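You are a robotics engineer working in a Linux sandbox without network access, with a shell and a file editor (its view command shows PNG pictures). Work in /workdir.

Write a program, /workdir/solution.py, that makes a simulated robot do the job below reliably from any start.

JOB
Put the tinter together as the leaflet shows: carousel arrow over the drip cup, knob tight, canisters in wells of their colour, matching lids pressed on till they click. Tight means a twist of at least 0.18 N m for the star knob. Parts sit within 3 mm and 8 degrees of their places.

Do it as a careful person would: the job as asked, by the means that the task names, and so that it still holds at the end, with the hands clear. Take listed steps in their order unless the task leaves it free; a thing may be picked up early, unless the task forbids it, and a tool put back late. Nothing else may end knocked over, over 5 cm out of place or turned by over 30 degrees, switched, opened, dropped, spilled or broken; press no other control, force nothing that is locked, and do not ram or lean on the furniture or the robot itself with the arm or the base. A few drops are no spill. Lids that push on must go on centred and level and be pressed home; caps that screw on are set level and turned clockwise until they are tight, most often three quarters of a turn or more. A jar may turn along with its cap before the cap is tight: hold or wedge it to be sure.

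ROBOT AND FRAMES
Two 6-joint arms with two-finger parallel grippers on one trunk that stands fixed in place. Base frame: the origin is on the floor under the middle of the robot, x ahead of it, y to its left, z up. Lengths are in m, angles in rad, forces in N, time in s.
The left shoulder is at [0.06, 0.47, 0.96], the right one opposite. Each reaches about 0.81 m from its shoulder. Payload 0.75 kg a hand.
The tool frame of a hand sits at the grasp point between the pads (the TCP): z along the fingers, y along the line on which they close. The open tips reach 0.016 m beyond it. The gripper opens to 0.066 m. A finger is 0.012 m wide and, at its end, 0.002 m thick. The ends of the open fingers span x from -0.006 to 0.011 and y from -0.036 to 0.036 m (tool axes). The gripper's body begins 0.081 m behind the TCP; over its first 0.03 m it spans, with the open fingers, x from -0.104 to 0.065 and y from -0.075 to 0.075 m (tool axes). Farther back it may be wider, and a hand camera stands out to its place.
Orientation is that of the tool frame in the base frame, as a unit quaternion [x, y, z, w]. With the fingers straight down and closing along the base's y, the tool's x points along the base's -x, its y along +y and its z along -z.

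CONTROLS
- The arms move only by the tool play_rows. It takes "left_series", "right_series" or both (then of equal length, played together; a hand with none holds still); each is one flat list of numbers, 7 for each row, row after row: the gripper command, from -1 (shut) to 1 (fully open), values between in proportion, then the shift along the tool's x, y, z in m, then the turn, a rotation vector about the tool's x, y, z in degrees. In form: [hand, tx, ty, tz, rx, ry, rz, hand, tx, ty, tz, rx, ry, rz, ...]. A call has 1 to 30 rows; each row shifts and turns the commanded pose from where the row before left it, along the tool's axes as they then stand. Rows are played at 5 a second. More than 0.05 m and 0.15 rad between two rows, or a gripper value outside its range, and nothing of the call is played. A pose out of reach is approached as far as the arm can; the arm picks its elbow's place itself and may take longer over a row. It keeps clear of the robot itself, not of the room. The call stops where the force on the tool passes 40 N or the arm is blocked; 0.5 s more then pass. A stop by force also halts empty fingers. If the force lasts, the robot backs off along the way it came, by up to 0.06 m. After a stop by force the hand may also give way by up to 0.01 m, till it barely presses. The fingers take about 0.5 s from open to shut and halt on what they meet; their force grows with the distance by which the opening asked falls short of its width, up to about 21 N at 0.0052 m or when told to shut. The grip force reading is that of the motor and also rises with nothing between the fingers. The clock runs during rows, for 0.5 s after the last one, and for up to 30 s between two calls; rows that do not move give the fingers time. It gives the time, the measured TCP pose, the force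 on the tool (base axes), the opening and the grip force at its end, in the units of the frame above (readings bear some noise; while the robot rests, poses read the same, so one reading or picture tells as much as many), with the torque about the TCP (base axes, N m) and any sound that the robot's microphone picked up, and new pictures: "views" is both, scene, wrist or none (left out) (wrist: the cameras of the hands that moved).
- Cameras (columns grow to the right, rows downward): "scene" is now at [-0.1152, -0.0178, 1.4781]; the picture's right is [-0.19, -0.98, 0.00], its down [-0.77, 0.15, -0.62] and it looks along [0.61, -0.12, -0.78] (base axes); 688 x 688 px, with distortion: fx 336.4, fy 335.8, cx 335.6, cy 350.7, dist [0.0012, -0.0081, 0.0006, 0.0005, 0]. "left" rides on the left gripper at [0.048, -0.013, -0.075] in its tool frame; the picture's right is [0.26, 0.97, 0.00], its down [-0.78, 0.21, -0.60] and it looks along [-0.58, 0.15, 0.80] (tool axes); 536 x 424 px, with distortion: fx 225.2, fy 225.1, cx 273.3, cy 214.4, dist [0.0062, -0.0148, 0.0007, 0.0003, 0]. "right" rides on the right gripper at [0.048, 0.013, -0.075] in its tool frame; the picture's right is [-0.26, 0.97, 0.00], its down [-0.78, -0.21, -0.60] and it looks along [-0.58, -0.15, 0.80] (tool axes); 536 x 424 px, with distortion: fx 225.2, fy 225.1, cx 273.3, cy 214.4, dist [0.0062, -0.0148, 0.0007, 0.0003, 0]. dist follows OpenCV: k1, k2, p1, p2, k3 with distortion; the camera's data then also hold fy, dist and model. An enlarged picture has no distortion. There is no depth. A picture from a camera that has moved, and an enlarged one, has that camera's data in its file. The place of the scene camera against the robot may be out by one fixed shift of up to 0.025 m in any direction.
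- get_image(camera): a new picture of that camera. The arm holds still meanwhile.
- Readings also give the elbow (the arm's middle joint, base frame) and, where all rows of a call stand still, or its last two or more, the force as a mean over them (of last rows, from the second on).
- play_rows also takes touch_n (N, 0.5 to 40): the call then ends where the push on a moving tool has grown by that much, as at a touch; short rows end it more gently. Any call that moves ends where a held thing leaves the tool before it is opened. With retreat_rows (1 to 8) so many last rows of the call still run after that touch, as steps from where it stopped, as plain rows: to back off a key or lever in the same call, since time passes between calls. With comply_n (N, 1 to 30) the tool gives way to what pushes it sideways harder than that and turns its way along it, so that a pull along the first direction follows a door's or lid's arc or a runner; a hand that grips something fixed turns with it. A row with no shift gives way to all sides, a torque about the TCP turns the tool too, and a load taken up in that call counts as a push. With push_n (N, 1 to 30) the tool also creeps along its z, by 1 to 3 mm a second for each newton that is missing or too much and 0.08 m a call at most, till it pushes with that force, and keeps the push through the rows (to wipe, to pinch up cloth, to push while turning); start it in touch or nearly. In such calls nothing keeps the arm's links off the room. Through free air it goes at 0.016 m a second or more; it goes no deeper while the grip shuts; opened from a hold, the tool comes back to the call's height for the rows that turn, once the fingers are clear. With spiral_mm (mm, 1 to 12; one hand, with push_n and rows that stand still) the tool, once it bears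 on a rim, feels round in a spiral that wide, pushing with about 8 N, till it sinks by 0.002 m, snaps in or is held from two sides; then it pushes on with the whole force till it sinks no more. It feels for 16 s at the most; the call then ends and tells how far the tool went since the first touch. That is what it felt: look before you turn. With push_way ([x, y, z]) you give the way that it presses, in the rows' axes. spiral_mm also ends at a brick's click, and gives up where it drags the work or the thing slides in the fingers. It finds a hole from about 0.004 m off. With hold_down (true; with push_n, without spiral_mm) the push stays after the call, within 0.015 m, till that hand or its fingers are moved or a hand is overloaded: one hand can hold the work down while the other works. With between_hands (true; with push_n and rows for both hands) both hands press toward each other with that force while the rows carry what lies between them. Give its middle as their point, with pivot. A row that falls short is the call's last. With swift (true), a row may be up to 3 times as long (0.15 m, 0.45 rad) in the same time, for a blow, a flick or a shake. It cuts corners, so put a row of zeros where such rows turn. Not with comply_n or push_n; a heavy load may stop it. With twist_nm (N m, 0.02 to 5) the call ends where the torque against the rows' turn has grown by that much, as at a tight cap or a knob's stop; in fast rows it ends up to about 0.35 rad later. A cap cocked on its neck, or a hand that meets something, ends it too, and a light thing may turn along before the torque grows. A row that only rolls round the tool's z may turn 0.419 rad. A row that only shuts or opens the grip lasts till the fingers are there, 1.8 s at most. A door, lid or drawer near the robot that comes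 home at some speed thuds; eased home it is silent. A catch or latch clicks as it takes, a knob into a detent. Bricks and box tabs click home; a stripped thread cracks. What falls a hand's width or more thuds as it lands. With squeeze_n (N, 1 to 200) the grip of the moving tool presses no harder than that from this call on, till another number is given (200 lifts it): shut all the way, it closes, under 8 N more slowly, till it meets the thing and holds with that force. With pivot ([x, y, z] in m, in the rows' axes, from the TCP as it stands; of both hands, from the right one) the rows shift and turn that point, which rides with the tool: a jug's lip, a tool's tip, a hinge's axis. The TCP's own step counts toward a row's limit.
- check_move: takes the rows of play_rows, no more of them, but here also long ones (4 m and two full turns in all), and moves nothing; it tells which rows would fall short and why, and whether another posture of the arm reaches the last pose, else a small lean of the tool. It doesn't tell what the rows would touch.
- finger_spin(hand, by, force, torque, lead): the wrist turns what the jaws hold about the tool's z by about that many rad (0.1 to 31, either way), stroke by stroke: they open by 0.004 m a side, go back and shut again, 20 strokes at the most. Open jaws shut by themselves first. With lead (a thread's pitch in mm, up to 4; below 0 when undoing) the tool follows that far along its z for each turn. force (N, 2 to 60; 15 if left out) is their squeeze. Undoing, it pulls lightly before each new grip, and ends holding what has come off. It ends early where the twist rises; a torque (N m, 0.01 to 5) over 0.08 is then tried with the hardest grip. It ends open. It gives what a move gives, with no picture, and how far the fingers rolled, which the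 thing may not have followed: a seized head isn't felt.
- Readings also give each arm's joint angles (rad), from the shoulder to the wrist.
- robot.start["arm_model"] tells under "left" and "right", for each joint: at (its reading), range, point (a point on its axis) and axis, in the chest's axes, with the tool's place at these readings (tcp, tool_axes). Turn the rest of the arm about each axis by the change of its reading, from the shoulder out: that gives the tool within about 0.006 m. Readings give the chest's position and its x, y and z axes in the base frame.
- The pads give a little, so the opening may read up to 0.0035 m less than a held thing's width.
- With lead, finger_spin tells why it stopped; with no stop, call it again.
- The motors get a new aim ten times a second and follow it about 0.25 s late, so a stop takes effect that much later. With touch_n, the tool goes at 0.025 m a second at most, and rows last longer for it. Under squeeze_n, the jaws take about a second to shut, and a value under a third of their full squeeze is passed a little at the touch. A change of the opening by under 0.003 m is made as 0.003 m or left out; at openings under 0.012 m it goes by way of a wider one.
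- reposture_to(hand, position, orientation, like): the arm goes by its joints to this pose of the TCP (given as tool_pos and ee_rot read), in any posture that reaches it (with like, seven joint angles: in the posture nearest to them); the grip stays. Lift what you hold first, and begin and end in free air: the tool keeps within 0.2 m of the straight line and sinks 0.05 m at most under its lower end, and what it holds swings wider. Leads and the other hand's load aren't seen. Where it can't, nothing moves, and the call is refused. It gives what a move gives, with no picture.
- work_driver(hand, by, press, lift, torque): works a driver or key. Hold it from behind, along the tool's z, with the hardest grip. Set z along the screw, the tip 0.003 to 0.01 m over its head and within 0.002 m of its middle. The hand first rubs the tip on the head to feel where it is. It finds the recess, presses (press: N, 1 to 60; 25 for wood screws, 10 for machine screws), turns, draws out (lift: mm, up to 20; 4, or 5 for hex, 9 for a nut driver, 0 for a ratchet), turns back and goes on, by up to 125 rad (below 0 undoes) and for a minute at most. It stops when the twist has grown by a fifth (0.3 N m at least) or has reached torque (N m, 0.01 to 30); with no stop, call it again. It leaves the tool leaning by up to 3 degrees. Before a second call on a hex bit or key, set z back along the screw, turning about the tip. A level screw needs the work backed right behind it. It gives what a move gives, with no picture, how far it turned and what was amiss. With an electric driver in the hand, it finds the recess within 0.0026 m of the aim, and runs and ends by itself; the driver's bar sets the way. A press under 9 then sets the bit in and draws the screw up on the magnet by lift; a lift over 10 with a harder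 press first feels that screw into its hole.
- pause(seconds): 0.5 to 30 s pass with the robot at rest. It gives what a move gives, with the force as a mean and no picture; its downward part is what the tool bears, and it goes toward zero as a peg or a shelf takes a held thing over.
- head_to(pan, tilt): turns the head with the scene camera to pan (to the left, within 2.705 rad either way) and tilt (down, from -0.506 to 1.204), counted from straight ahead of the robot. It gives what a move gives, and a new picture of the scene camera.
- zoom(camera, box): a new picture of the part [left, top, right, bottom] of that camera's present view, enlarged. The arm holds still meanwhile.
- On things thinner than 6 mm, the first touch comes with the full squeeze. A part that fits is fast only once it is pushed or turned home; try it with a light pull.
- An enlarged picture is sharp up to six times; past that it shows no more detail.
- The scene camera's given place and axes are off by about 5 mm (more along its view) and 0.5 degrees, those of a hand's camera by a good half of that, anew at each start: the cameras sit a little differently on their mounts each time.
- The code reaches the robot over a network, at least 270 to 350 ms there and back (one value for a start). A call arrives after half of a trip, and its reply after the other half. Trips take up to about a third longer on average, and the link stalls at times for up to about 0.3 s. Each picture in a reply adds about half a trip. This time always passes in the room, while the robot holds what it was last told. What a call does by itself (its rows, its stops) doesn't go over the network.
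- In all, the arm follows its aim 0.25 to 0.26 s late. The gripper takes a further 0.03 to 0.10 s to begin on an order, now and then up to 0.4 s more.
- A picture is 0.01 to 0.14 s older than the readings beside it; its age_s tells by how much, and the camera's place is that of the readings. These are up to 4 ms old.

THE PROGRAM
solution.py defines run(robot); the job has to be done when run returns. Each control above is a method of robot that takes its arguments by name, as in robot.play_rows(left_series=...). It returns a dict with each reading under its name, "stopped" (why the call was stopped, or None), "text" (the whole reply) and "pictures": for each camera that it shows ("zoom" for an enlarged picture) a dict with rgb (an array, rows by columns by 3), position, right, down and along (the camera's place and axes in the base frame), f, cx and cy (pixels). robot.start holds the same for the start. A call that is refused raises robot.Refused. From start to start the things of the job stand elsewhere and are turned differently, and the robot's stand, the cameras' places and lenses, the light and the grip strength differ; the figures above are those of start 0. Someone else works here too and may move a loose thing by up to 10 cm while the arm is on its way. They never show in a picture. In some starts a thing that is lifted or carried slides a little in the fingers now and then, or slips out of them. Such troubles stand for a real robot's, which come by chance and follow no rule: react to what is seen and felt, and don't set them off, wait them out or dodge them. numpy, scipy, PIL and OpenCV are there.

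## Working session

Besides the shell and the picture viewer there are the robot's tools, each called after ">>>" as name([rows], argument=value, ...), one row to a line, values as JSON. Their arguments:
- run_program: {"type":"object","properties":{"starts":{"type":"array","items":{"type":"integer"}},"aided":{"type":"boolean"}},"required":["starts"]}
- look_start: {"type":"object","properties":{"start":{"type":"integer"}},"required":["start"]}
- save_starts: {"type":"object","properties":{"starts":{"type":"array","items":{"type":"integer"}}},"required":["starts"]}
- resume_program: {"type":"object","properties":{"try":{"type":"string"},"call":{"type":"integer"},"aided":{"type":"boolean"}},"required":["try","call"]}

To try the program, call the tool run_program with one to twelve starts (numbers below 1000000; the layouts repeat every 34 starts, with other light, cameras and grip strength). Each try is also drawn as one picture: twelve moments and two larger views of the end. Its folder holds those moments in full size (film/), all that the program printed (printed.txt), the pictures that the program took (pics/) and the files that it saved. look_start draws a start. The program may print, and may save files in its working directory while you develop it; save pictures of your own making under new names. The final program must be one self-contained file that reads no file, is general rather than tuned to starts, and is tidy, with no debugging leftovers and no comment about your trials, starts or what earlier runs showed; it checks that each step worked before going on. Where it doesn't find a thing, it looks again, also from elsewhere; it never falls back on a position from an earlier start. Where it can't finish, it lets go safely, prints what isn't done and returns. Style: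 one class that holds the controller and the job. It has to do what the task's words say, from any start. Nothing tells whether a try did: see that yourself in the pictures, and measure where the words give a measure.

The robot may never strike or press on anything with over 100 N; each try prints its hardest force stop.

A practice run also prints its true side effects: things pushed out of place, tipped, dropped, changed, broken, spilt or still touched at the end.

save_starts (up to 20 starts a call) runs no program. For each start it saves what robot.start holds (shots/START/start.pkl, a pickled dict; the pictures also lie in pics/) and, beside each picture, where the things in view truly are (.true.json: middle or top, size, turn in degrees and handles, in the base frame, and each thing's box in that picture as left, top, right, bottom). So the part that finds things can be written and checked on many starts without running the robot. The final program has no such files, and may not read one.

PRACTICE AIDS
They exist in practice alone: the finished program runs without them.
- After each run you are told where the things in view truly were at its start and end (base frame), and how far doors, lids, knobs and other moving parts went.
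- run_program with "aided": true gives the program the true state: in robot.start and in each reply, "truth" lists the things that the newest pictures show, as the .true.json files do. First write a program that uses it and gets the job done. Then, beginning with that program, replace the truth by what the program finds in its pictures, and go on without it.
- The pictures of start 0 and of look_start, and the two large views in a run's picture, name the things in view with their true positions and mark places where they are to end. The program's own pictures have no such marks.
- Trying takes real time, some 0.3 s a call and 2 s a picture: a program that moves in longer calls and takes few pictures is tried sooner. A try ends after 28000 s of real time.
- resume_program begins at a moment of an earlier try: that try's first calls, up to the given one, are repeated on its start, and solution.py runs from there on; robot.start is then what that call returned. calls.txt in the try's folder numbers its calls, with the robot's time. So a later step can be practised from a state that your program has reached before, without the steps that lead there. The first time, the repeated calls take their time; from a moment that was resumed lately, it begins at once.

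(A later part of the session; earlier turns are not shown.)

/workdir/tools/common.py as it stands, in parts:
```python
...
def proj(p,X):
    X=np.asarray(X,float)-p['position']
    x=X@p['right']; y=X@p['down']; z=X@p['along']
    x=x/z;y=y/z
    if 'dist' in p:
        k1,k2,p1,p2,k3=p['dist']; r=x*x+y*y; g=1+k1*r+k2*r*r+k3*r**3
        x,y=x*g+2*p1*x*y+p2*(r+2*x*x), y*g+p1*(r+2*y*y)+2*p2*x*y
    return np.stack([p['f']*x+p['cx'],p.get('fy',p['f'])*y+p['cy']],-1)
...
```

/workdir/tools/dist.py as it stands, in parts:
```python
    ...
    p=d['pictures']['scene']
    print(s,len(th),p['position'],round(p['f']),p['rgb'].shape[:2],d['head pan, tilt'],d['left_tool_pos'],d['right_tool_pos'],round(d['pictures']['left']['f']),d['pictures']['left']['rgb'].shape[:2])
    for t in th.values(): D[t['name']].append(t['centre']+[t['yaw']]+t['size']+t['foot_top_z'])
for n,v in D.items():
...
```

```bash
cd /workdir; mkdir -p src; cat > src/a_head.py <<'EOF'
"""Assembles the carousel tinter.

The scene camera maps the table by fitting edge models of the parts to its pictures. Each part is
taken with a leaning hand whose camera looks straight down past the fingers; that camera measures
the held part against its seat, so the arm's own errors drop out.
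"""
from types import SimpleNamespace as Record

import cv2
import numpy as np
from scipy.spatial.transform import Rotation

MM = 1e-3
DEG = np.pi / 180
TABLE_Z = 0.74
UP = np.array([0.0, 0.0, 1.0])


# ---------------------------------------------------------------- poses

def pose(position=(0, 0, 0), turn=None):
    """4 x 4 pose from a position and a rotation matrix."""
    out = np.eye(4)
    out[:3, 3] = position
    if turn is not None:
        out[:3, :3] = turn
    return out


def rotation(vector):
    return cv2.Rodrigues(np.asarray(vector, float))[0]


def rotation_vector(matrix):
    return Rotation.from_matrix(matrix[:3, :3]).as_rotvec()


def upright(position, yaw=0.0):
    return pose(position, rotation(UP * yaw))


def inverse(frame):
    return pose(-frame[:3, :3].T @ frame[:3, 3], frame[:3, :3].T)


def carry(frame, points):
    return np.asarray(points) @ frame[:3, :3].T + frame[:3, 3]


def nudged(frame, step, pivot=None):
    """The pose turned by step[3:] about the pivot (its own origin by default), shifted by step[:3]."""
    pivot = frame[:3, 3] if pivot is None else pivot
    turn = rotation(step[3:])
    return pose(pivot + turn @ (frame[:3, 3] - pivot) + step[:3], turn @ frame[:3, :3])


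def shifted(frame, shift):
    return pose(frame[:3, 3] + shift, frame[:3, :3])


def step_between(start, goal):
    """The step for which nudged(start, step) is the goal."""
    return np.r_[goal[:3, 3] - start[:3, 3], rotation_vector(goal[:3, :3] @ start[:3, :3].T)]


def yaw_of(frame):
    return np.arctan2(frame[1, 0] - frame[0, 1], frame[0, 0] + frame[1, 1])


def tilt_of(frame):
    return np.arccos(np.clip(frame[2, 2], -1, 1))


def wrapped(angle, period=2 * np.pi):
    return (angle + period / 2) % period - period / 2


def spread(x, y, z, roll, pitch, yaw):
    """Standard deviations of a pose, given in mm and degrees."""
    return np.array([x * MM, y * MM, z * MM, roll * DEG, pitch * DEG, yaw * DEG])

EOF
cat > src/b_shapes.py <<'EOF'

# ---------------------------------------------------------------- shapes of the parts (mm)

PAINT = {
    'table': (176, 145, 95), 'base': (108, 124, 132), 'disc': (52, 52, 58), 'black': (26, 24, 24),
    'white': (222, 214, 205), 'orange': (235, 108, 22), 'brass': (160, 115, 25), 'steel': (150, 145, 140),
    'rod': (125, 112, 88), 'wood': (190, 148, 80), 'screw': (85, 78, 80), 'bore': (14, 13, 14),
    'red': (185, 35, 24), 'green': (30, 118, 56), 'blue': (25, 78, 175), 'yellow': (225, 178, 18)}
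WELL_ANGLES = {'green': 45 * DEG, 'red': 135 * DEG, 'blue': -45 * DEG, 'yellow': -135 * DEG}
WELL_RADIUS, BARREL_OFFSET, RING_OFFSET, RACK_PITCH = 58.0, 36.0, -84.0, 50.0


def lathe(*profile, at=(0, 0), gap=(0, 0)):
    """A turned solid. Each (radius, height, paint, shade) also colours the face up to the next one;
    gap is the direction and half width of a sector that is left out."""
    return 'lathe', profile, at, gap


def prism(corners, bottom, top, paint, shade=0.7):
    """A convex upright prism, corners anticlockwise; shade is that of its sides."""
    return 'prism', np.array(corners, float), (bottom, top), (paint, shade)


def oblong(x0, x1, y0, y1, angle=0.0):
    return np.array([(x0, y0), (x1, y0), (x1, y1), (x0, y1)]) @ rotation(UP * angle)[:2, :2].T


def shape(*solids):
    """Tables of faces and edges, in metres, for ray casting and edge matching."""
    faces, colours, circles, prisms, lines = [], [], [], [], []
    for kind, outline, where, more in solids:
        if kind == 'lathe':
            sector = [np.cos(more[0]), np.sin(more[0]), np.cos(more[1]) if more[1] else 2.0]
            circles += [[*np.array([*where, r, z]) * MM, *sector] for r, z, *_ in outline if r]
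            for (r0, z0, paint, shade), (r1, z1, *_) in zip(outline, outline[1:]):
                faces.append([*np.array([*where, r0, z0, r1, z1]) * MM, *sector])
                colours.append(np.array(PAINT[paint]) * shade)
            continue
        low, high = (np.c_[outline, np.full(len(outline), z)] * MM for z in where)
        normals = np.cross(np.roll(low, -1, 0) - low, UP)
        normals = np.vstack([normals / np.linalg.norm(normals, axis=1)[:, None], UP, -UP])
        offsets = np.sum(normals * np.vstack([low, high[0], low[0]]), 1)
        prisms.append((normals, offsets, np.outer([more[1]] * len(low) + [1, more[1]], PAINT[more[0]])))
        lines += list(zip(high, np.roll(high, -1, 0)))
        if where[1] - where[0] > 1:
            lines += list(zip(low, np.roll(low, -1, 0))) + list(zip(low, high))
    circles, lines = np.array(circles).reshape(-1, 7), np.array(lines).reshape(-1, 2, 3)
    rims = np.vstack([circles[:, [0, 1, 3]] + np.outer(circles[:, 2], way) for way in ((1, 1, 0), (-1, -1, 0))])
    extent = np.vstack([rims, lines.reshape(-1, 3)])
    low, high = extent.min(0), extent.max(0)
    return Record(faces=np.array(faces).reshape(-1, 9), colours=np.array(colours).reshape(-1, 3), circles=circles,
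                  prisms=prisms, lines=lines, middle=(low + high) / 2, reach=np.linalg.norm(high - low) / 2)


def carousel_solids():
    yield lathe((0, 0, 'disc', .6), (114, 0, 'disc', .55), (114, 5, 'disc', 1), (18, 5, 'disc', .55),
                (18, 34, 'disc', 1.1), (8.6, 34, 'bore', 1), (8.6, 0))
    yield prism([(-81, 13.5), (-108, 0), (-81, -13.5)], 5, 5.2, 'white')
    for paint, angle in WELL_ANGLES.items():
        at = WELL_RADIUS * np.array([np.cos(angle), np.sin(angle)])
        yield lathe((27.6, 5, paint, .7), (27.6, 17, paint, 1), (24, 17, paint, .7), (24, 5), at=at, gap=(angle, 42 * DEG))
        yield lathe((24, 5.3, paint, .85), (0, 5.3), at=at)
        for y0, y1 in ((11, 14), (-14, -11)):
            yield prism(oblong(89, 103, y0, y1, angle), 5, 15, paint, 0.85)


def base_solids():
    yield prism(oblong(-118, 73, -64, 64), 0, 8, 'base', 0.8)
    yield lathe((33, 8, 'base', 1.1), (22, 22, 'base', .85), (22, 69, 'base', .6), (45, 69, 'base', .9),
                (45, 75, 'base', 1), (8, 75, 'steel', .55), (8, 110, 'steel', 1.2), (5.5, 113, 'steel', .4),
                (4, 113, 'steel', 1.1), (4, 133, 'steel', .6), (0, 133))
    yield lathe((27, 8, 'base', .75), (27, 13, 'base', 1.12), (24, 13, 'base', .75), (24, 8), at=(RING_OFFSET, 0))
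    for at in oblong(-108, 63, -53, 53):
        yield lathe((4, 8.3, 'screw', 1), (0, 8.3), at=at)


def canister_solids(paint):
    yield lathe((0, 0, 'white', .7), (23, 0, 'white', .75), (23, 22, paint, .95), (23, 55, 'white', .92),
                (23, 75, 'white', 1), (20.3, 75, 'white', .6), (20.3, 3, 'white', .3), (0, 3))
    yield lathe((0, 0, 'steel', .6), (10, 0, 'steel', .6), (10, 60, 'steel', 1), (6.5, 60, 'bore', 1), (6.5, 3, 'bore', 1),
                (0, 3), at=(BARREL_OFFSET, 0))


HEXAGON = [(16 * np.cos(k * 60 * DEG), 16 * np.sin(k * 60 * DEG)) for k in range(6)]
SHAPES = {
    'base': shape(*base_solids()),
    'carousel': shape(*carousel_solids()),
    'cup': shape(lathe((0, 0, 'white', .7), (23, 0, 'white', .85), (23, 32, 'white', 1), (20.5, 32, 'white', .65),
                       (20.5, 3, 'white', .5), (0, 3))),
    'spacer': shape(lathe((9, 0, 'brass', .5), (15, 0, 'brass', .6), (15, 9, 'brass', 1), (9, 9, 'brass', .6), (9, 0))),
    'knob': shape(lathe((0, 0, 'black', 1), (12, 0, 'black', 1), (12, 16)), prism(HEXAGON, 16, 28, 'black', 1)),
    'stirrer': shape(lathe((0, 0, 'black', 1), (19.5, 0, 'black', 1), (19.5, 4, 'black', 1), (5, 4, 'black', 1),
                           (5, 105, 'black', 1), (3, 108, 'black', 1), (0, 108))),
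    'plunger': shape(lathe((0, 0, 'rod', 1), (6, 0, 'rod', 1), (6, 88, 'orange', .7), (9.5, 88, 'orange', .9),
                           (9.5, 104, 'orange', 1), (7.5, 106, 'orange', 1), (0, 106))),
    'rack': shape(prism(oblong(-18, 18, -100, 100), 0, 29, 'wood', 0.8))}
for _paint in WELL_ANGLES:
    SHAPES[_paint + ' canister'] = shape(*canister_solids(_paint))
    SHAPES[_paint + ' lid'] = shape(lathe((6.3, 0, _paint, .5), (20, 0, _paint, .5), (20, 7, _paint, .5), (24, 7, _paint, .7),
                                          (24, 17, _paint, 1), (6.3, 17, _paint, .4), (6.3, 0)))


def body(name, frame):
    return Record(name=name, kind=name.split()[-1], shape=SHAPES[name], pose=frame)

EOF
cat > src/c_vision.py <<'EOF'

# ---------------------------------------------------------------- edge matching

def view_of(picture):
    """An undistorted picture with its pinhole data and the camera's pose as the robot gives it."""
    focal = np.array([picture['f'], picture.get('fy', picture['f'])])
    centre = np.array([picture['cx'], picture['cy']])
    rgb = np.ascontiguousarray(picture['rgb'])
    blind = np.zeros(rgb.shape[:2], np.uint8)
    if picture.get('dist') is not None:
        lens = np.array([[focal[0], 0, centre[0]], [0, focal[1], centre[1]], [0, 0, 1]])
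        dist = np.array(picture['dist'], float)
        rgb = cv2.undistort(rgb, lens, dist)
        blind = (cv2.undistort(blind + 255, lens, dist) < 250).astype(np.uint8)
    blind[[0, -1]] = blind[:, [0, -1]] = 1
    axes = np.column_stack([picture['right'], picture['down'], picture['along']])
    return Record(rgb=cv2.GaussianBlur(rgb.astype(np.float32), (0, 0), 0.6), focal=focal, centre=centre, slopes={},
                  blind=cv2.dilate(blind, np.ones((7, 7), np.uint8)),
                  given=pose(picture['position'], Rotation.from_matrix(axes).as_matrix()))


def project(view, camera, points):
    local = carry(inverse(camera), points)
    return local[..., :2] / np.maximum(local[..., 2:], 1e-4) * view.focal + view.centre


def rays(view, camera, pixels):
    """Unit directions through the pixels."""
    flat = (np.asarray(pixels, float) - view.centre) / view.focal
    ways = np.concatenate([flat, np.ones_like(flat[..., :1])], -1) @ camera[:3, :3].T
    return ways / np.linalg.norm(ways, axis=-1, keepdims=True)


def tone(rgb):
    """Colour on a scale where differences don't depend on exposure or colour cast."""
    return np.log(np.asarray(rgb, np.float32) + 25)


def cast_on_shape(form, origin, ways):
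    """Distance and colour of the first face that each ray meets."""
    depth, colour = np.full(len(ways), np.inf), np.zeros((len(ways), 3))
    rows = np.arange(len(ways))
    if len(form.faces):
        cx, cy, r0, z0, r1, z1, gap_x, gap_y, gap_cos = form.faces.T
        ox, oy, oz = origin[0] - cx, origin[1] - cy, origin[2] - z0
        dx, dy, dz = ways.T[:, :, None]
        flat = z0 == z1
        slope = (r1 - r0) / np.where(flat, 1, z1 - z0)
        radius = r0 + slope * oz
        a, b = dx * dx + dy * dy - (slope * dz) ** 2, ox * dx + oy * dy - radius * slope * dz
        root = np.sqrt(b * b - a * (ox * ox + oy * oy - radius * radius))
        best = np.full(a.shape, np.inf)
        for t in ((-b - root) / a, (-b + root) / a):
            t = np.where(flat, -oz / dz, t)
            x, y = ox + t * dx, oy + t * dy
            r = np.hypot(x, y)
            share = np.where(flat, (r - r0) / (r1 - r0), (oz + t * dz) / (z1 - z0))
            met = (t > 0) & (share >= 0) & (share <= 1) & (x * gap_x + y * gap_y <= gap_cos * r)
            best = np.where(met & (t < best), t, best)
        first = best.argmin(1)
        depth, colour = best[rows, first], form.colours[first]
    for normals, offsets, colours in form.prisms:
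        rate = ways @ normals.T
        t = (offsets - normals @ origin) / rate
        enter = np.where(rate < 0, t, -np.inf)
        first = enter.argmax(1)
        enter = enter[rows, first]
        met = (enter > 0) & (enter < np.where(rate > 0, t, np.inf).min(1)) & (enter < depth)
        depth[met], colour[met] = enter[met], colours[first[met]]
    return depth, colour


def cast(bodies, origin, ways):
    """Distance, colour and index of the body (-1 for the table) that each ray meets first."""
    with np.errstate(all='ignore'):
        depth = np.where(ways[:, 2] < 0, (TABLE_Z - origin[2]) / ways[:, 2], 10.0) + 1e-4
        colour, owner = np.tile(np.array(PAINT['table'], float), (len(ways), 1)), np.full(len(ways), -1)
        for index, thing in enumerate(bodies):
            middle = carry(thing.pose, thing.shape.middle) - origin
            near = np.flatnonzero(middle @ middle - (ways @ middle) ** 2 < thing.shape.reach ** 2)
            if len(near):
                t, paint = cast_on_shape(thing.shape, carry(inverse(thing.pose), origin), ways[near] @ thing.pose[:3, :3])
                first = t < depth[near]
                depth[near[first]], colour[near[first]], owner[near[first]] = t[first], paint[first], index
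    return depth, colour, owner


def outline(form, eye, spacing):
    """Points and tangents along the edges and silhouettes of a shape, seen from eye in its own frame."""
    points, tangents = [], []
    for cx, cy, r, z, gap_x, gap_y, gap_cos in form.circles:
        angles = np.linspace(0, 2 * np.pi, int(np.clip(2 * np.pi * r / spacing, 12, 160)), endpoint=False)
        angles = angles[np.cos(angles) * gap_x + np.sin(angles) * gap_y < gap_cos - 0.03]
        c, s = np.cos(angles), np.sin(angles)
        points.append(np.c_[cx + r * c, cy + r * s, z + 0 * c])
        tangents.append(np.c_[-s, c, 0 * c])
    lines = list(form.lines)
    for cx, cy, r0, z0, r1, z1, gap_x, gap_y, gap_cos in form.faces[form.faces[:, 3] != form.faces[:, 5]]:
        cosine = (r0 + (r1 - r0) / (z1 - z0) * (eye[2] - z0)) / max(np.hypot(eye[0] - cx, eye[1] - cy), 1e-9)
        if abs(cosine) < 1:
            for angle in np.arctan2(eye[1] - cy, eye[0] - cx) + np.array([1, -1]) * np.arccos(cosine):
                c, s = np.cos(angle), np.sin(angle)
                if c * gap_x + s * gap_y < gap_cos:
                    lines.append(np.array([[cx + r0 * c, cy + r0 * s, z0], [cx + r1 * c, cy + r1 * s, z1]]))
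    for start, end in lines:
        length = np.linalg.norm(end - start)
        count = min(int(length * np.linalg.norm(np.cross(end - start, eye - start))
                        / (length * np.linalg.norm(eye - start)) / spacing), 40)
        points.append(start + np.outer((np.arange(count) + 1) / (count + 1), end - start))
        tangents.append(np.tile((end - start) / length, (count, 1)))
    return np.vstack(points), np.vstack(tangents)


def visible_edges(view, camera, bodies, wanted, pitch=5.0):
    """Edge samples of the wanted bodies that the view should show, with the change of tone across each."""
    eye, (height, width) = camera[:3, 3], view.blind.shape
    found = []
    for index in wanted:
        thing = bodies[index]
        middle = carry(inverse(camera) @ thing.pose, thing.shape.middle)
        bound = (np.maximum(view.centre, [width, height] - view.centre) / view.focal) * middle[2]
        if middle[2] < -thing.shape.reach or np.any(np.abs(middle[:2]) > bound + 2 * thing.shape.reach):
            continue
        local, tangents = outline(thing.shape, carry(inverse(thing.pose), eye), pitch * np.linalg.norm(middle) / view.focal[0])
        points = carry(thing.pose, local)
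        pixels = project(view, camera, points)
        along = project(view, camera, points + 1e-4 * tangents @ thing.pose[:3, :3].T) - pixels
        keep = np.all((pixels > 0) & (pixels < [width - 1, height - 1]), 1) & ((points - eye) @ camera[:3, 2] > 0.02)
        keep[keep] = view.blind[pixels[keep, 1].astype(int), pixels[keep, 0].astype(int)] == 0
        normals = along[keep, ::-1] * [-1, 1] / np.linalg.norm(along[keep], axis=1)[:, None]
        found.append((np.full(keep.sum(), index), local[keep], points[keep], pixels[keep], normals))
    if not found:
        found = [(np.zeros(0, int), np.zeros((0, 3)), np.zeros((0, 3)), np.zeros((0, 2)), np.zeros((0, 2)))]
    owner, local, points, pixels, normals = (np.concatenate(column) for column in zip(*found))
    sides = pixels + np.array([-1.6, -0.15, 0.15, 1.6])[:, None, None] * normals
    depth, colour, _ = cast(bodies, eye, rays(view, camera, sides.reshape(-1, 2)))
    depth, tones = depth.reshape(4, -1), tone(colour).reshape(4, -1, 3)
    distance = np.linalg.norm(points - eye, axis=1)
    change = tones[3] - tones[0]
    clean = np.linalg.norm(change - (tones[2] - tones[1]), axis=1) < 0.5 * np.linalg.norm(change, axis=1)
    keep = (depth[1:3].max(0) > distance - 0.7 * MM) & (np.abs(depth[1:3] - distance).min(0) < 4 * MM)
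    keep &= (depth.min(0) > distance - 12 * MM) & clean & (np.linalg.norm(change, axis=1) > 0.25)
    return Record(owner=owner[keep], local=local[keep], points=points[keep], pixels=pixels[keep], normals=normals[keep],
                  change=change[keep])


def some(edges, chosen):
    return Record(**{name: column[chosen] for name, column in vars(edges).items()})


def likeness(seen, expected):
    """0 to 1: how well a change of tone agrees with the expected one, in hue and in strength."""
    size = np.linalg.norm(expected, axis=-1)
    along = np.sum(seen * expected, -1) / size
    agreement = np.clip(along / (np.linalg.norm(seen, axis=-1) + 0.02), 0, 1)
    return agreement ** 6 * np.clip(along / size / 0.5, 0, 1)


def edge_scores(view, pixels, normals, change, blur):
    """Mean likeness of the edges for each row of trial pixels (trials x edges x 2), on a blurred picture."""
    if blur not in view.slopes:
        soft = cv2.GaussianBlur(tone(view.rgb), (0, 0), blur)
        view.slopes[blur] = [cv2.Sobel(soft, cv2.CV_32F, k, 1 - k, scale=0.2 * np.hypot(blur, 1)) for k in (1, 0)]
    scores = []
    normals = np.broadcast_to(normals, pixels.shape).astype(np.float32)
    for part in np.array_split(np.arange(len(pixels)), len(pixels) // 4000 + 1):
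        where = pixels[part].astype(np.float32)
        dx, dy = (cv2.remap(slope, where, None, cv2.INTER_NEAREST) for slope in view.slopes[blur])
        scores.append(likeness(dx * normals[part, :, :1] + dy * normals[part, :, 1:], change).mean(1))
    return np.concatenate(scores)


def image_motion(view, camera, points, pivot):
    """Pixel motion (points x 2 x 6) of the points when they are shifted and turned about the pivot."""
    local = carry(inverse(camera), points)
    by_shift = np.zeros((len(points), 2, 3))
    by_shift[:, 0, 0] = by_shift[:, 1, 1] = 1
    by_shift[:, :, 2] = -local[:, :2] / local[:, 2:]
    by_shift = (by_shift * view.focal[:, None] / local[:, 2, None, None]) @ camera[:3, :3].T
    return np.concatenate([by_shift, np.cross((points - pivot)[:, None], by_shift)], 2)


def rough_step(view, camera, edges, pivot, sigma):
    """The step of these edges about the pivot that suits the picture best: a narrowing random search."""
    dice = np.random.default_rng(0)
    edges = some(edges, dice.permutation(len(edges.owner))[:220])
    if len(edges.owner) < 8:
        return np.zeros(6)
    motion = image_motion(view, camera, edges.points, pivot) * sigma
    reach = np.median(np.linalg.norm(motion, axis=(1, 2)))
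    trials = np.vstack([np.zeros(6), 1.3 * dice.standard_normal((1200, 6))])
    for narrowing in (0.4, 0.2, 0.1, 0):
        blur = float(np.clip(2 ** np.round(np.log2(reach * (narrowing + 0.05) * 0.5)), 1, 4))
        pixels = edges.pixels + np.einsum('nij,tj->tni', motion, trials, optimize=True)
        scores = edge_scores(view, pixels, edges.normals, edges.change, blur)
        best = trials[np.argsort(-scores * np.exp(-0.01 * np.sum(trials ** 2, 1)))[:10]]
        trials = np.vstack([best, np.repeat(best, 50, 0) + narrowing * dice.standard_normal((500, 6))])
    return best[0] * sigma


def match_edges(view, edges, reach):
    """For each sample, the offset along its normal to the likeliest edge in the picture, and its likeness."""
    offsets = np.arange(-reach - 3, reach + 3.1, 0.5)
    across = edges.normals[:, None, ::-1] * [-1, 1]
    where = edges.pixels[:, None] + offsets[:, None] * edges.normals[:, None]
    profile = sum(cv2.remap(view.rgb, (where + k * across).astype(np.float32), None, cv2.INTER_LINEAR,
                            borderMode=cv2.BORDER_REPLICATE) for k in (-1.2, 0, 1.2)) / 3
    tones = tone(profile)
    like = likeness(tones[:, 10:-2] - tones[:, 2:-10], edges.change[:, None])
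    rise = np.sum((profile[:, 2:] - profile[:, :-2]) * edges.change[:, None], 2)
    before, here, after = rise[:, 4:-6], rise[:, 5:-5], rise[:, 6:-4]
    peak = (here >= before) & (here > after) & (here > 0)
    offsets = offsets[6:-6]
    strength = np.sqrt(np.abs(here) / (np.abs(here).max(1, keepdims=True) + 1e-6))
    best = np.argmax(peak * like * strength / (1 + (offsets / reach) ** 2), 1)
    at = np.arange(len(best)), best
    bend = np.minimum(before[at] + after[at] - 2 * here[at], -1e-6)
    return offsets[best] + np.clip(0.25 * (before[at] - after[at]) / bend, -0.5, 0.5), like[at] * peak[at]


def fit(views, camera, camera_sigma, bodies, sigmas, pivot=None, reaches=(5, 3, 2)):
    """Refines the camera's pose and those of the bodies in sigmas (index -> spread) on the views' edges.

    Bodies are changed in place and get .seen (edge samples), .support (share that matched) and .doubt
    (standard deviations). Returns the camera's pose and its standard deviations."""
    pivot = camera[:3, 3].copy() if pivot is None else pivot
    wanted = list(sigmas)
    scale = np.concatenate([camera_sigma] + [sigmas[i] for i in wanted])
    starts, camera_start = [bodies[i].pose for i in wanted], camera
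    state = np.zeros(len(scale))
    for reach in reaches:
        rows, gaps, likes, owners = [], [], [], []
        for view in views:
            edges = visible_edges(view, camera, bodies, wanted)
            if not len(edges.owner):
                continue
            gap, like = match_edges(view, edges, reach)
            row = np.zeros((len(gap), len(scale)))
            row[:, :6] = -np.einsum('ni,nij->nj', edges.normals, image_motion(view, camera, edges.points, pivot))
            for k, index in enumerate(wanted, 1):
                own = edges.owner == index
                motion = image_motion(view, camera, edges.points[own], bodies[index].pose[:3, 3])
                row[own, 6 * k:6 * k + 6] = np.einsum('ni,nij->nj', edges.normals[own], motion)
            for column, part in zip((rows, gaps, likes, owners), (row * scale, gap, like, edges.owner)):
                column.append(part)
        rows = np.vstack(rows + [np.zeros((0, len(scale)))])
        gaps, likes, owners = (np.concatenate(column + [np.zeros(0)]) for column in (gaps, likes, owners))
        step = np.zeros(len(scale))
        for width in np.geomspace(reach, max(0.2 * reach, 0.5), 6):
            weights = likes * (likes > 0.15) / (1 + ((gaps - rows @ step) / width) ** 2) ** 2
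            system = (rows.T * weights) @ rows + np.eye(len(scale))
            step = np.linalg.solve(system, rows.T @ (weights * gaps) - state)
        state += step
        moves = (state * scale).reshape(-1, 6)
        camera = nudged(camera_start, moves[0], pivot)
        for index, start, move in zip(wanted, starts, moves[1:]):
            bodies[index].pose = nudged(start, move)
    good = (np.abs(gaps - rows @ step) < 1.0) & (likes > 0.25)
    doubts = (np.sqrt(np.diag(np.linalg.inv(system))) * scale).reshape(-1, 6)
    for index, doubt in zip(wanted, doubts[1:]):
        own = owners == index
        bodies[index].seen, bodies[index].support, bodies[index].doubt = own.sum(), good[own].sum() / max(own.sum(), 1), doubt
    return camera, doubts[0]


def search_table(view, camera, name, yaws=None, count=1):
    """Likeliest upright poses of a shape on the table. Without yaws it counts as round."""
    eye, (height, width) = camera[:3, 3], view.blind.shape
    grid = np.stack(np.meshgrid(np.arange(0, width, 3.0), np.arange(0, height, 3.0)), -1)
    ways = rays(view, camera, grid.reshape(-1, 2))
    spots = eye + ways * ((TABLE_Z - eye[2]) / np.minimum(ways[:, 2], -0.1))[:, None]
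    bearings = np.arctan2(*(spots - eye)[:, 1::-1].T)
    centre = len(spots) // 2 + (grid.shape[1] // 2 if grid.shape[0] % 2 == 0 else 0)
    best, best_yaw = np.zeros(len(spots)), np.zeros(len(spots))
    for yaw in [None] if yaws is None else yaws:
        turn = bearings if yaw is None else np.full(len(spots), yaw)
        model = body(name, upright(spots[centre], turn[centre]))
        edges = visible_edges(view, camera, [model], [0], 3.0)
        edges = some(edges, np.random.default_rng(0).permutation(len(edges.owner))[:70])
        c, s = np.cos(turn)[:, None], np.sin(turn)[:, None]
        x, y, z = edges.local.T
        points = spots[:, None] + np.stack([c * x - s * y, s * x + c * y, z + 0 * c], -1)
        scores = edge_scores(view, project(view, camera, points), edges.normals, edges.change, 2.0)
        best_yaw[scores > best] = turn[scores > best]
        best = np.maximum(best, scores)
    found = []
    for _ in range(count):
        k = best.argmax()
        found.append((best[k], upright(spots[k], best_yaw[k])))
        best[np.linalg.norm(spots - spots[k], axis=1) < 0.02] = 0
    return found

EOF
cat > tools/lib.py <<'EOF'
import glob, json, pickle, os, time
from PIL import Image
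for _f in sorted(glob.glob('/workdir/src/[a-y]_*.py')):
    exec(compile(open(_f).read(), _f, 'exec'), globals())
np.set_printoptions(precision=4,suppress=True,linewidth=200)
def load(path):
    p=json.load(open(path+'.json'))
    p={k:(np.array(v) if isinstance(v,list) else v) for k,v in p.items()}
    p['rgb']=np.array(Image.open(path+'.png').convert('RGB'))
    return p
def overlay(view,camera,bodies,sc=2,reach=2):
    im=cv2.resize(np.clip(view.rgb,0,255).astype(np.uint8),None,fx=sc,fy=sc,interpolation=cv2.INTER_CUBIC)
    cs,_=cv2.findContours(cv2.resize(view.blind,None,fx=sc,fy=sc,interpolation=cv2.INTER_NEAREST),cv2.RETR_LIST,cv2.CHAIN_APPROX_SIMPLE)
    cv2.drawContours(im,cs,-1,(90,90,160),1)
    e=visible_edges(view,camera,bodies,range(len(bodies)))
    if len(e.owner):
        g,l=match_edges(view,e,reach)
        for p,gg,ll in zip(e.pixels,g,l):
            c=(0,255,0) if (abs(gg)<1 and ll>0.25) else ((255,0,255) if ll<=0.25 else (0,255,255))
            cv2.circle(im,tuple((((p+0.5)*sc-0.5)*16).astype(int)),14,c,-1,cv2.LINE_AA,4)
    return im
def save(ims,path,cols=2):
    h=max(i.shape[0] for i in ims); w=max(i.shape[1] for i in ims)
    W=np.zeros((h*((len(ims)+cols-1)//cols),w*cols,3),np.uint8)
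    for k,i in enumerate(ims): W[k//cols*h:k//cols*h+i.shape[0],k%cols*w:k%cols*w+i.shape[1]]=i
    Image.fromarray(W).save(path)
def truth_bodies(things):
    out=[]
    for t in things:
        n=t['name']; c=np.array(t['centre']); yaw=t['yaw']*DEG; z=t['foot_top_z'][0]
        name={'drip cup':'cup','tinter carousel':'carousel','brass spacer':'spacer','tint stirrer':'stirrer','pump plunger':'plunger','star knob':'knob'}.get(n) or n.replace(' tint','').replace(' canister lid',' lid')
        if name.endswith('canister'): c=c-0.0115*np.array([np.cos(yaw),np.sin(yaw),0])
        if name=='carousel': yaw+=np.pi/2
        out.append(body(name,upright([c[0],c[1],z],yaw)))
    return out
EOF
cat > /tmp/t.py <<'EOF'
import sys; sys.path.insert(0,'tools')
from lib import *
V=[view_of(load(f'runs/005_start6/pics/{k:03d}_zoom')) for k in range(5,12)]
cam=nudged(V[0].given,np.r_[0.0166,-0.0095,0.0144,np.radians([0.2473,0.6585,-0.2403])])
B=truth_bodies(json.load(open('shots/6/pics/000_scene.true.json'))['things'])
T=[b.pose.copy() for b in B]
B.append(body('base',upright([0.535,-0.0105,0.74])))
for n in ('blue','red','green','yellow'):
    t=time.time()
    r=max((search_table(v,cam,n+' lid')[0] for v in (V[3],V[4])),key=lambda r:r[0]); print(n,r[0],r[1][:3,3],time.time()-t)
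    B.append(body(n+' lid',r[1]))
t=time.time()
S={i:spread(1,1,0.01,.01,.01,2) for i in range(len(B))}
for i in range(16,21): S[i]=spread(4,4,.01,.01,.01,2)
cam,d=fit(V,cam,spread(5,5,5,.5,.5,.5),B,S,reaches=(8,5,3,2)); print(time.time()-t,step_between(V[0].given,cam),d)
for i,b in enumerate(B): print(b.name,b.pose[:3,3],np.degrees(yaw_of(b.pose)).round(1),b.seen,round(b.support,2), (step_between(T[i],b.pose)*1000).round(1)[[0,1,5]] if i<16 else '')
pickle.dump((cam,[(b.name,b.pose) for b in B]),open('/tmp/s6.pkl','wb'))
save([overlay(v,cam,B,1.5) for v in (V[0],V[1],V[2],V[4])],'pics/a.png')
EOF
python3 /tmp/t.py
```

```text
blue 0.5839475393295288 [ 0.5278 -0.1439  0.74  ] 1.0029332637786865
red 0.45320290327072144 [ 0.5289 -0.2372  0.74  ] 0.7460606098175049
green 0.5331496596336365 [ 0.5386 -0.3218  0.74  ] 0.8430824279785156
yellow 0.41423875093460083 [ 0.505  -0.4312  0.74  ] 0.7692267894744873
1.0834894180297852 [ 0.0184 -0.006   0.0137  0.0015  0.0126 -0.0062] [0.0006 0.0008 0.0005 0.0004 0.0007 0.0008]
cup [0.3835 0.4012 0.74  ] -87.0 164 0.66 [-0.5  0.2 -0. ]
carousel [0.5149 0.2294 0.74  ] -8.8 1220 0.41 [0.9 0.4 4.2]
spacer [0.4829 0.3937 0.74  ] -111.0 102 0.45 [-0.1 -0.3 -0. ]
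red canister [ 0.3237 -0.2439  0.74  ] 5.7 601 0.49 [ 0.1  0.3 -5. ]
stirrer [ 0.6049 -0.1405  0.74  ] -36.0 291 0.76 [ 0.9 -0.5 -0. ]
plunger [ 0.7203 -0.2278  0.746 ] -103.0 194 0.44 [-0.7  0.2 -0. ]
yellow canister [ 0.3458 -0.0838  0.74  ] -8.5 431 0.64 [-0.8  0.6 -9.4]
stirrer [ 0.6061 -0.255   0.74  ] 4.0 319 0.71 [ 1.1 -0.   0. ]
plunger [ 0.7089 -0.2765  0.746 ] -103.0 198 0.41 [-0.1  0.5  0. ]
blue canister [ 0.4336 -0.3412  0.74  ] 34.6 470 0.54 [-0.9  0.2 10.4]
stirrer [ 0.6078 -0.3179  0.74  ] 3.0 318 0.69 [ 0.8 -0.9 -0. ]
plunger [ 0.6975 -0.3252  0.746 ] -103.0 194 0.41 [-0.5 -0.2 -0. ]
green canister [ 0.4355 -0.1779  0.74  ] 10.8 620 0.61 [-0.2  0.3 -4.3]
stirrer [ 0.6216 -0.392   0.74  ] -18.0 275 0.83 [ 0.6 -1.   0. ]
plunger [ 0.686  -0.3738  0.746 ] -103.0 192 0.38 [ 0.   0.2 -0. ]
knob [0.6345 0.4449 0.74  ] -92.0 42 0.52 [-0.5 -0.1 -0.8]
base [ 0.5345 -0.01    0.74  ] -0.0 661 0.37 
blue lid [ 0.528  -0.1443  0.74  ] -12.1 366 0.75 
red lid [ 0.5296 -0.2375  0.74  ] -19.8 414 0.58 
green lid [ 0.5391 -0.3221  0.74  ] -26.0 339 0.65 
yellow lid [ 0.5045 -0.4302  0.74  ] -34.8 132 0.45 
```

View /workdir/pics/a.png

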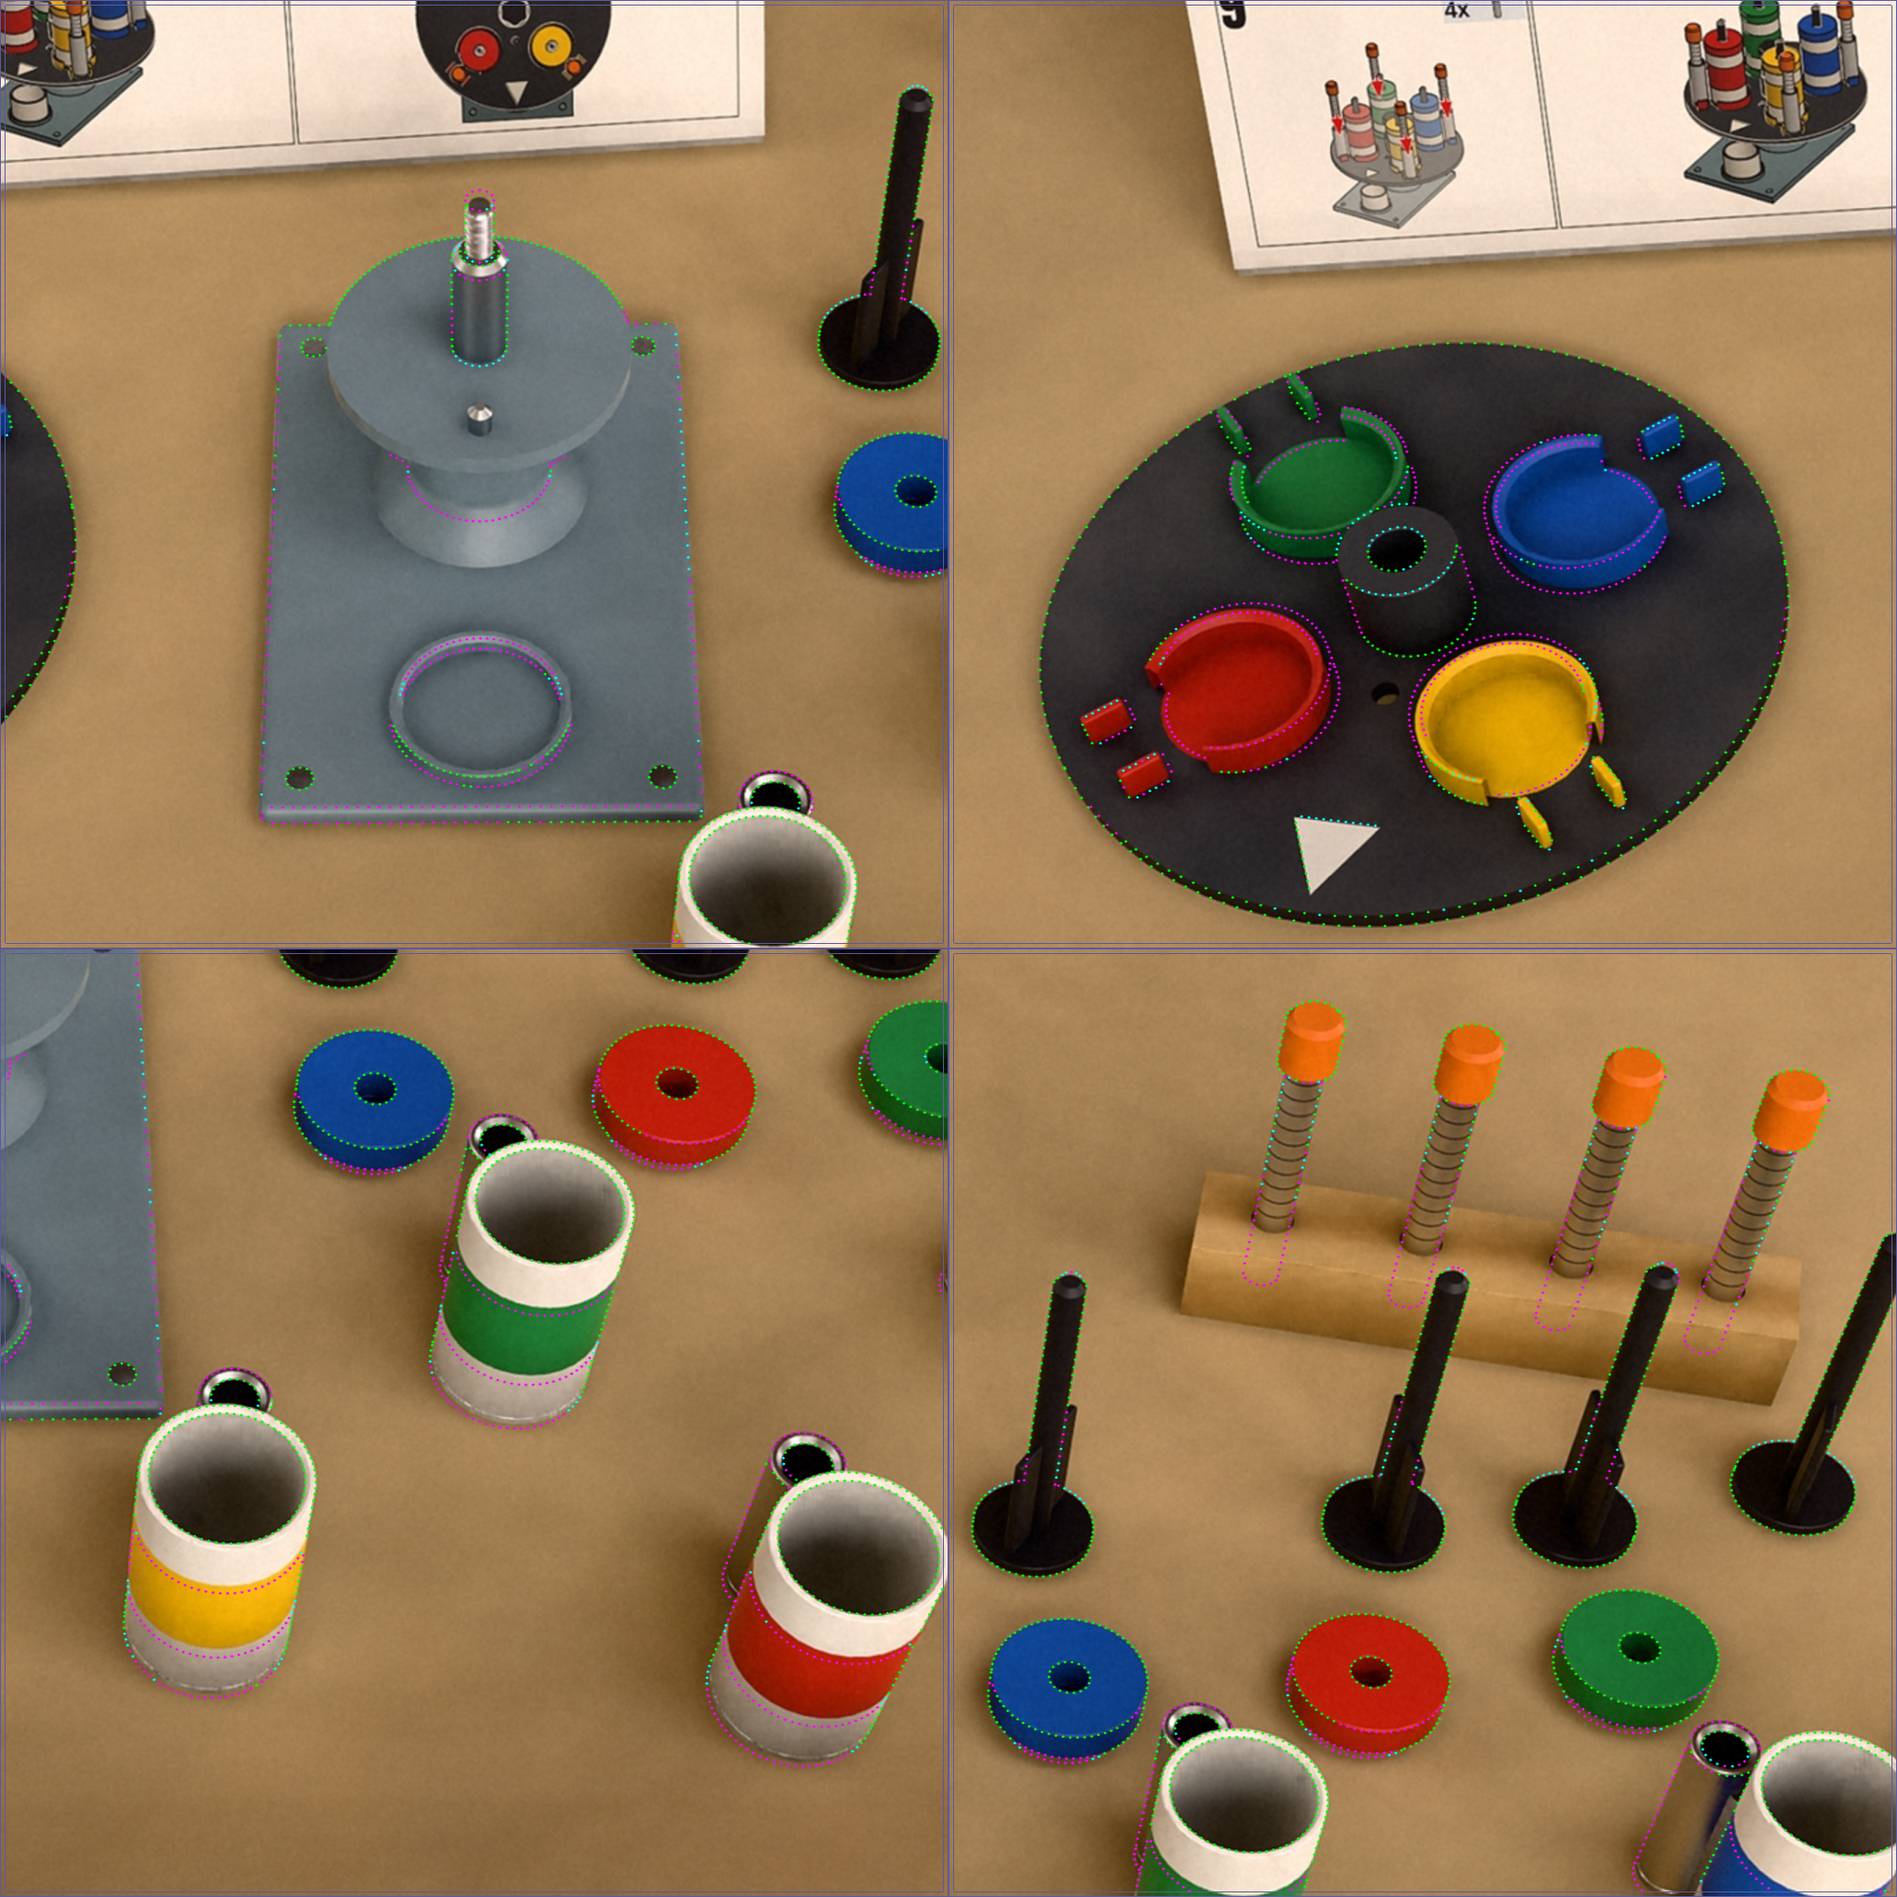

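```bash
cd /workdir
cat > src/d_arm.py <<'EOF'

# ---------------------------------------------------------------- arm geometry

def about_y(angle):
    c, s = np.cos(angle), np.sin(angle)
    return np.array([[c, 0, s], [0, 1, 0], [-s, 0, c]])


def about_z(angle):
    c, s = np.cos(angle), np.sin(angle)
    return np.array([[c, -s, 0], [s, c, 0], [0, 0, 1]])


def leaning(heading, lean):
    """Tool axes for fingers that lean out toward the heading and close level, the camera on top."""
    return about_z(heading + np.pi) @ about_y(np.pi + lean)


def linkage(model, chest):
    """Lengths and limits of an arm from the robot's own model; its dummy third joint is left out."""
    points, at = np.array(model['point']), model['at']
    upper = points[3] - points[1]
    return Record(shoulder=points[1] + chest, sense=np.sign(model['axis'][0][2]), upper=np.linalg.norm(upper),
                  crook=np.arcsin(np.cross(UP, upper) @ model['axis'][1] / np.linalg.norm(upper)) - at[1],
                  fore=np.linalg.norm(points[5] - points[3]), hand=np.linalg.norm(model['tcp'] - points[5]),
                  limits=np.delete(model['range'], 2, 0))


def forward(arm, q):
    """Tool pose, elbow and wrist for six joint angles."""
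    waist = about_z(arm.sense * q[0])
    elbow = arm.shoulder + waist @ about_y(q[1] + arm.crook) @ UP * arm.upper
    fore = waist @ about_y(q[1] + q[2])
    wrist = elbow + fore @ UP * arm.fore
    axes = fore @ about_z(arm.sense * q[3]) @ about_y(q[4]) @ about_z(arm.sense * q[5])
    return pose(wrist + axes @ UP * arm.hand, axes), elbow, wrist


def joints_for(arm, tool, like=None):
    """Joint angles for a tool pose, or None if it is out of reach; limits are not checked.

    The wrist is the one nearest to like, else the one with both rolls positive, where the camera can stay
    on top for every heading."""
    reach = tool[:3, 3] - tool[:3, 2] * arm.hand - arm.shoulder
    span = np.linalg.norm(reach)
    if not 0.12 < span < arm.upper + arm.fore:
        return None
    waist, slope = np.arctan2(reach[1], reach[0]), np.arccos(reach[2] / span)
    upper = slope - np.arccos((span ** 2 + arm.upper ** 2 - arm.fore ** 2) / (2 * span * arm.upper))
    fore = slope + np.arccos((span ** 2 + arm.fore ** 2 - arm.upper ** 2) / (2 * span * arm.fore))
    rest = (about_z(waist) @ about_y(fore)).T @ tool[:3, :3]
    rolls = arm.sense * np.array([np.arctan2(rest[1, 2], rest[0, 2]), np.arctan2(rest[2, 1], -rest[2, 0])])
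    start, pitch = [arm.sense * waist, upper - arm.crook, fore - upper + arm.crook], np.arccos(np.clip(rest[2, 2], -1, 1))
    plain = np.array([*start, rolls[0], pitch, rolls[1]])
    flipped = np.array([*start, wrapped(rolls[0] + np.pi), -pitch, wrapped(rolls[1] + np.pi)])
    if like is None:
        return plain if rolls[0] > 0 else flipped
    return min((like + wrapped(q - like) for q in (plain, flipped)), key=lambda q: np.abs(q - like).sum())

EOF
cat > solution.py <<'EOF'
exec(open('/workdir/tools/lib.py').read())
LOG=[]
def run(robot):
    A={h:linkage(robot.start['arm_model'][h],np.array(robot.start['chest position'])) for h in ('left','right')}
    print(A)
    def keep(tag,r):
        LOG.append((tag,{k:(v if k!='pictures' else {c:{a:b for a,b in p.items()} for c,p in v.items()}) for k,v in r.items()}))
        return r
    def go(hand,p,h,l,like=True):
        T=pose(p,leaning(h*DEG,l*DEG)); q=joints_for(A[hand],T)
        if q is None: print('no reach',p,h,l); return False
        try:
            kw=dict(like=list(np.insert(q,2,0))) if like else {}
            r=keep(('go',hand,p,h,l,q),robot.reposture_to(hand=hand,position=list(p),orientation=list(Rotation.from_matrix(T[:3,:3]).as_quat()),**kw))
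            print(len(LOG),r['time_s'],hand,p,h,l,np.array(r[hand+'_tool_pos'])-p,q,np.delete(r[hand+'_joint angles'],2)-q,r['stopped'])
            return True
        except robot.Refused as e:
            print('refused',hand,p,h,l,q,e); return False
    def zoom(cam,P,w,pic):
        v=view_of(pic); u=project(v,v.given,np.array(P,float)); H,W=v.blind.shape; hh=w*H/W
        u=np.clip(u,[w/2,hh/2],[W-w/2,H-hh/2]); keep(('z',cam),robot.zoom(camera=cam,box=[u[0]-w/2,u[1]-hh/2,u[0]+w/2,u[1]+hh/2]))
    def look(hand,P=None,w=200):
        r=keep(('w',hand),robot.get_image(camera=hand))
        if P is not None: zoom(hand,P,w,r['pictures'][hand])
    keep('start',robot.start)
    go('left',[0.3,0.62,1.1],180,0,False)
    go('right',[0.3,-0.65,1.1],180,0,False)
    s=keep('s',robot.get_image(camera='scene'))['pictures']['scene']
    for P in ([0.5,0,0.78],[0.52,0.24,0.75],[0.38,-0.15,0.77],[0.42,-0.33,0.77],[0.6,-0.25,0.78],[0.48,0.43,0.75]):
        zoom('scene',P,115,s)
    for P in ([0.5,0.25,0.78],[0.5,-0.25,0.78]): zoom('scene',P,260,s)
    # right hand
    if go('right',[0.45,-0.25,0.97],60,35): look('right')
    if go('right',[0.42,-0.17,0.87],65,35): look('right',[0.445,-0.176,0.81],200)
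    if go('right',[0.40,-0.30,0.87],70,55): look('right',[0.445,-0.176,0.79],200)
    if go('right',[0.53,-0.25,0.87],0,35): look('right',[0.53,-0.237,0.75],140)
    if go('right',[0.53,-0.27,0.89],0,60): look('right',[0.607,-0.255,0.79],200)
    if go('right',[0.70,-0.30,0.92],-10,58): look('right',[0.70,-0.30,0.82],240)
    go('right',[0.5,-0.2,1.0],60,40)
    if go('right',[0.53,-0.01,0.93],75,45): look('right',[0.535,-0.01,0.85],200)
    if go('right',[0.53,-0.01,0.93],15,45): look('right',[0.535,-0.01,0.85],300)
    if go('right',[0.45,-0.01,0.89],70,30): look('right',[0.45,-0.01,0.75],160)
    if go('right',[0.46,-0.08,0.90],30,70): look('right',[0.535,-0.01,0.84],160)
    go('right',[0.3,-0.5,1.1],30,35)
    if go('left',[0.514,0.229,0.84],0,30): look('left',[0.514,0.229,0.75],280)
    if go('left',[0.514,0.229,0.83],-60,35): look('left',[0.555,0.19,0.75],140)
    if go('left',[0.44,0.27,0.86],-60,55): look('left',[0.514,0.229,0.76],160)
    if go('left',[0.483,0.394,0.81],20,25): look('left',[0.483,0.394,0.745],100)
    if go('left',[0.635,0.445,0.82],25,30): look('left',[0.635,0.445,0.76],100)
    if go('left',[0.54,0.445,0.84],15,60): look('left',[0.635,0.445,0.755],100)
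    if go('left',[0.384,0.401,0.84],30,25): look('left',[0.384,0.401,0.76],160)
    if go('left',[0.40,0.33,0.82],10,30):
        for g in (1,0.4,-0.2,-0.7,-1):
            keep(('g',g),robot.play_rows(left_series=[g,0,0,0,0,0,0]*3)); look('left')
    if go('right',[0.35,-0.5,0.85],30,30):
        for g in (1,0.4,-0.2,-0.7,-1):
            keep(('g',g),robot.play_rows(right_series=[g,0,0,0,0,0,0]*3)); look('right')
    pickle.dump(LOG,open('log.pkl','wb'))
EOF
python3 - <<'EOF'
import sys; sys.path.insert(0,'tools')
from lib import *
d=pickle.load(open('shots/3/start.pkl','rb'))
for h in ('left','right'):
    a=linkage(d['arm_model'][h],np.array(d['chest position'])); q=np.delete(d['arm_model'][h]['at'],2)
    T=forward(a,q)[0]; print(a.crook,a.upper,a.fore,a.hand,T[:3,3],d[h+'_tool_pos'],joints_for(a,T,q)-q)
EOF
```

```text
0.19596681686368933 0.30587103491504386 0.2999963166440548 0.19974936795894999 [0.3343 0.1137 1.0047] [0.3343, 0.1135, 1.0047] [ 0.  0.  0.  0. -0.  0.]
0.1957620859603194 0.3058851091504783 0.3000280486887851 0.1997438860140655 [ 0.2949 -0.1957  1.1311] [0.2949, -0.1959, 1.1308] [ 0.  0. -0.  0.  0.  0.]
```

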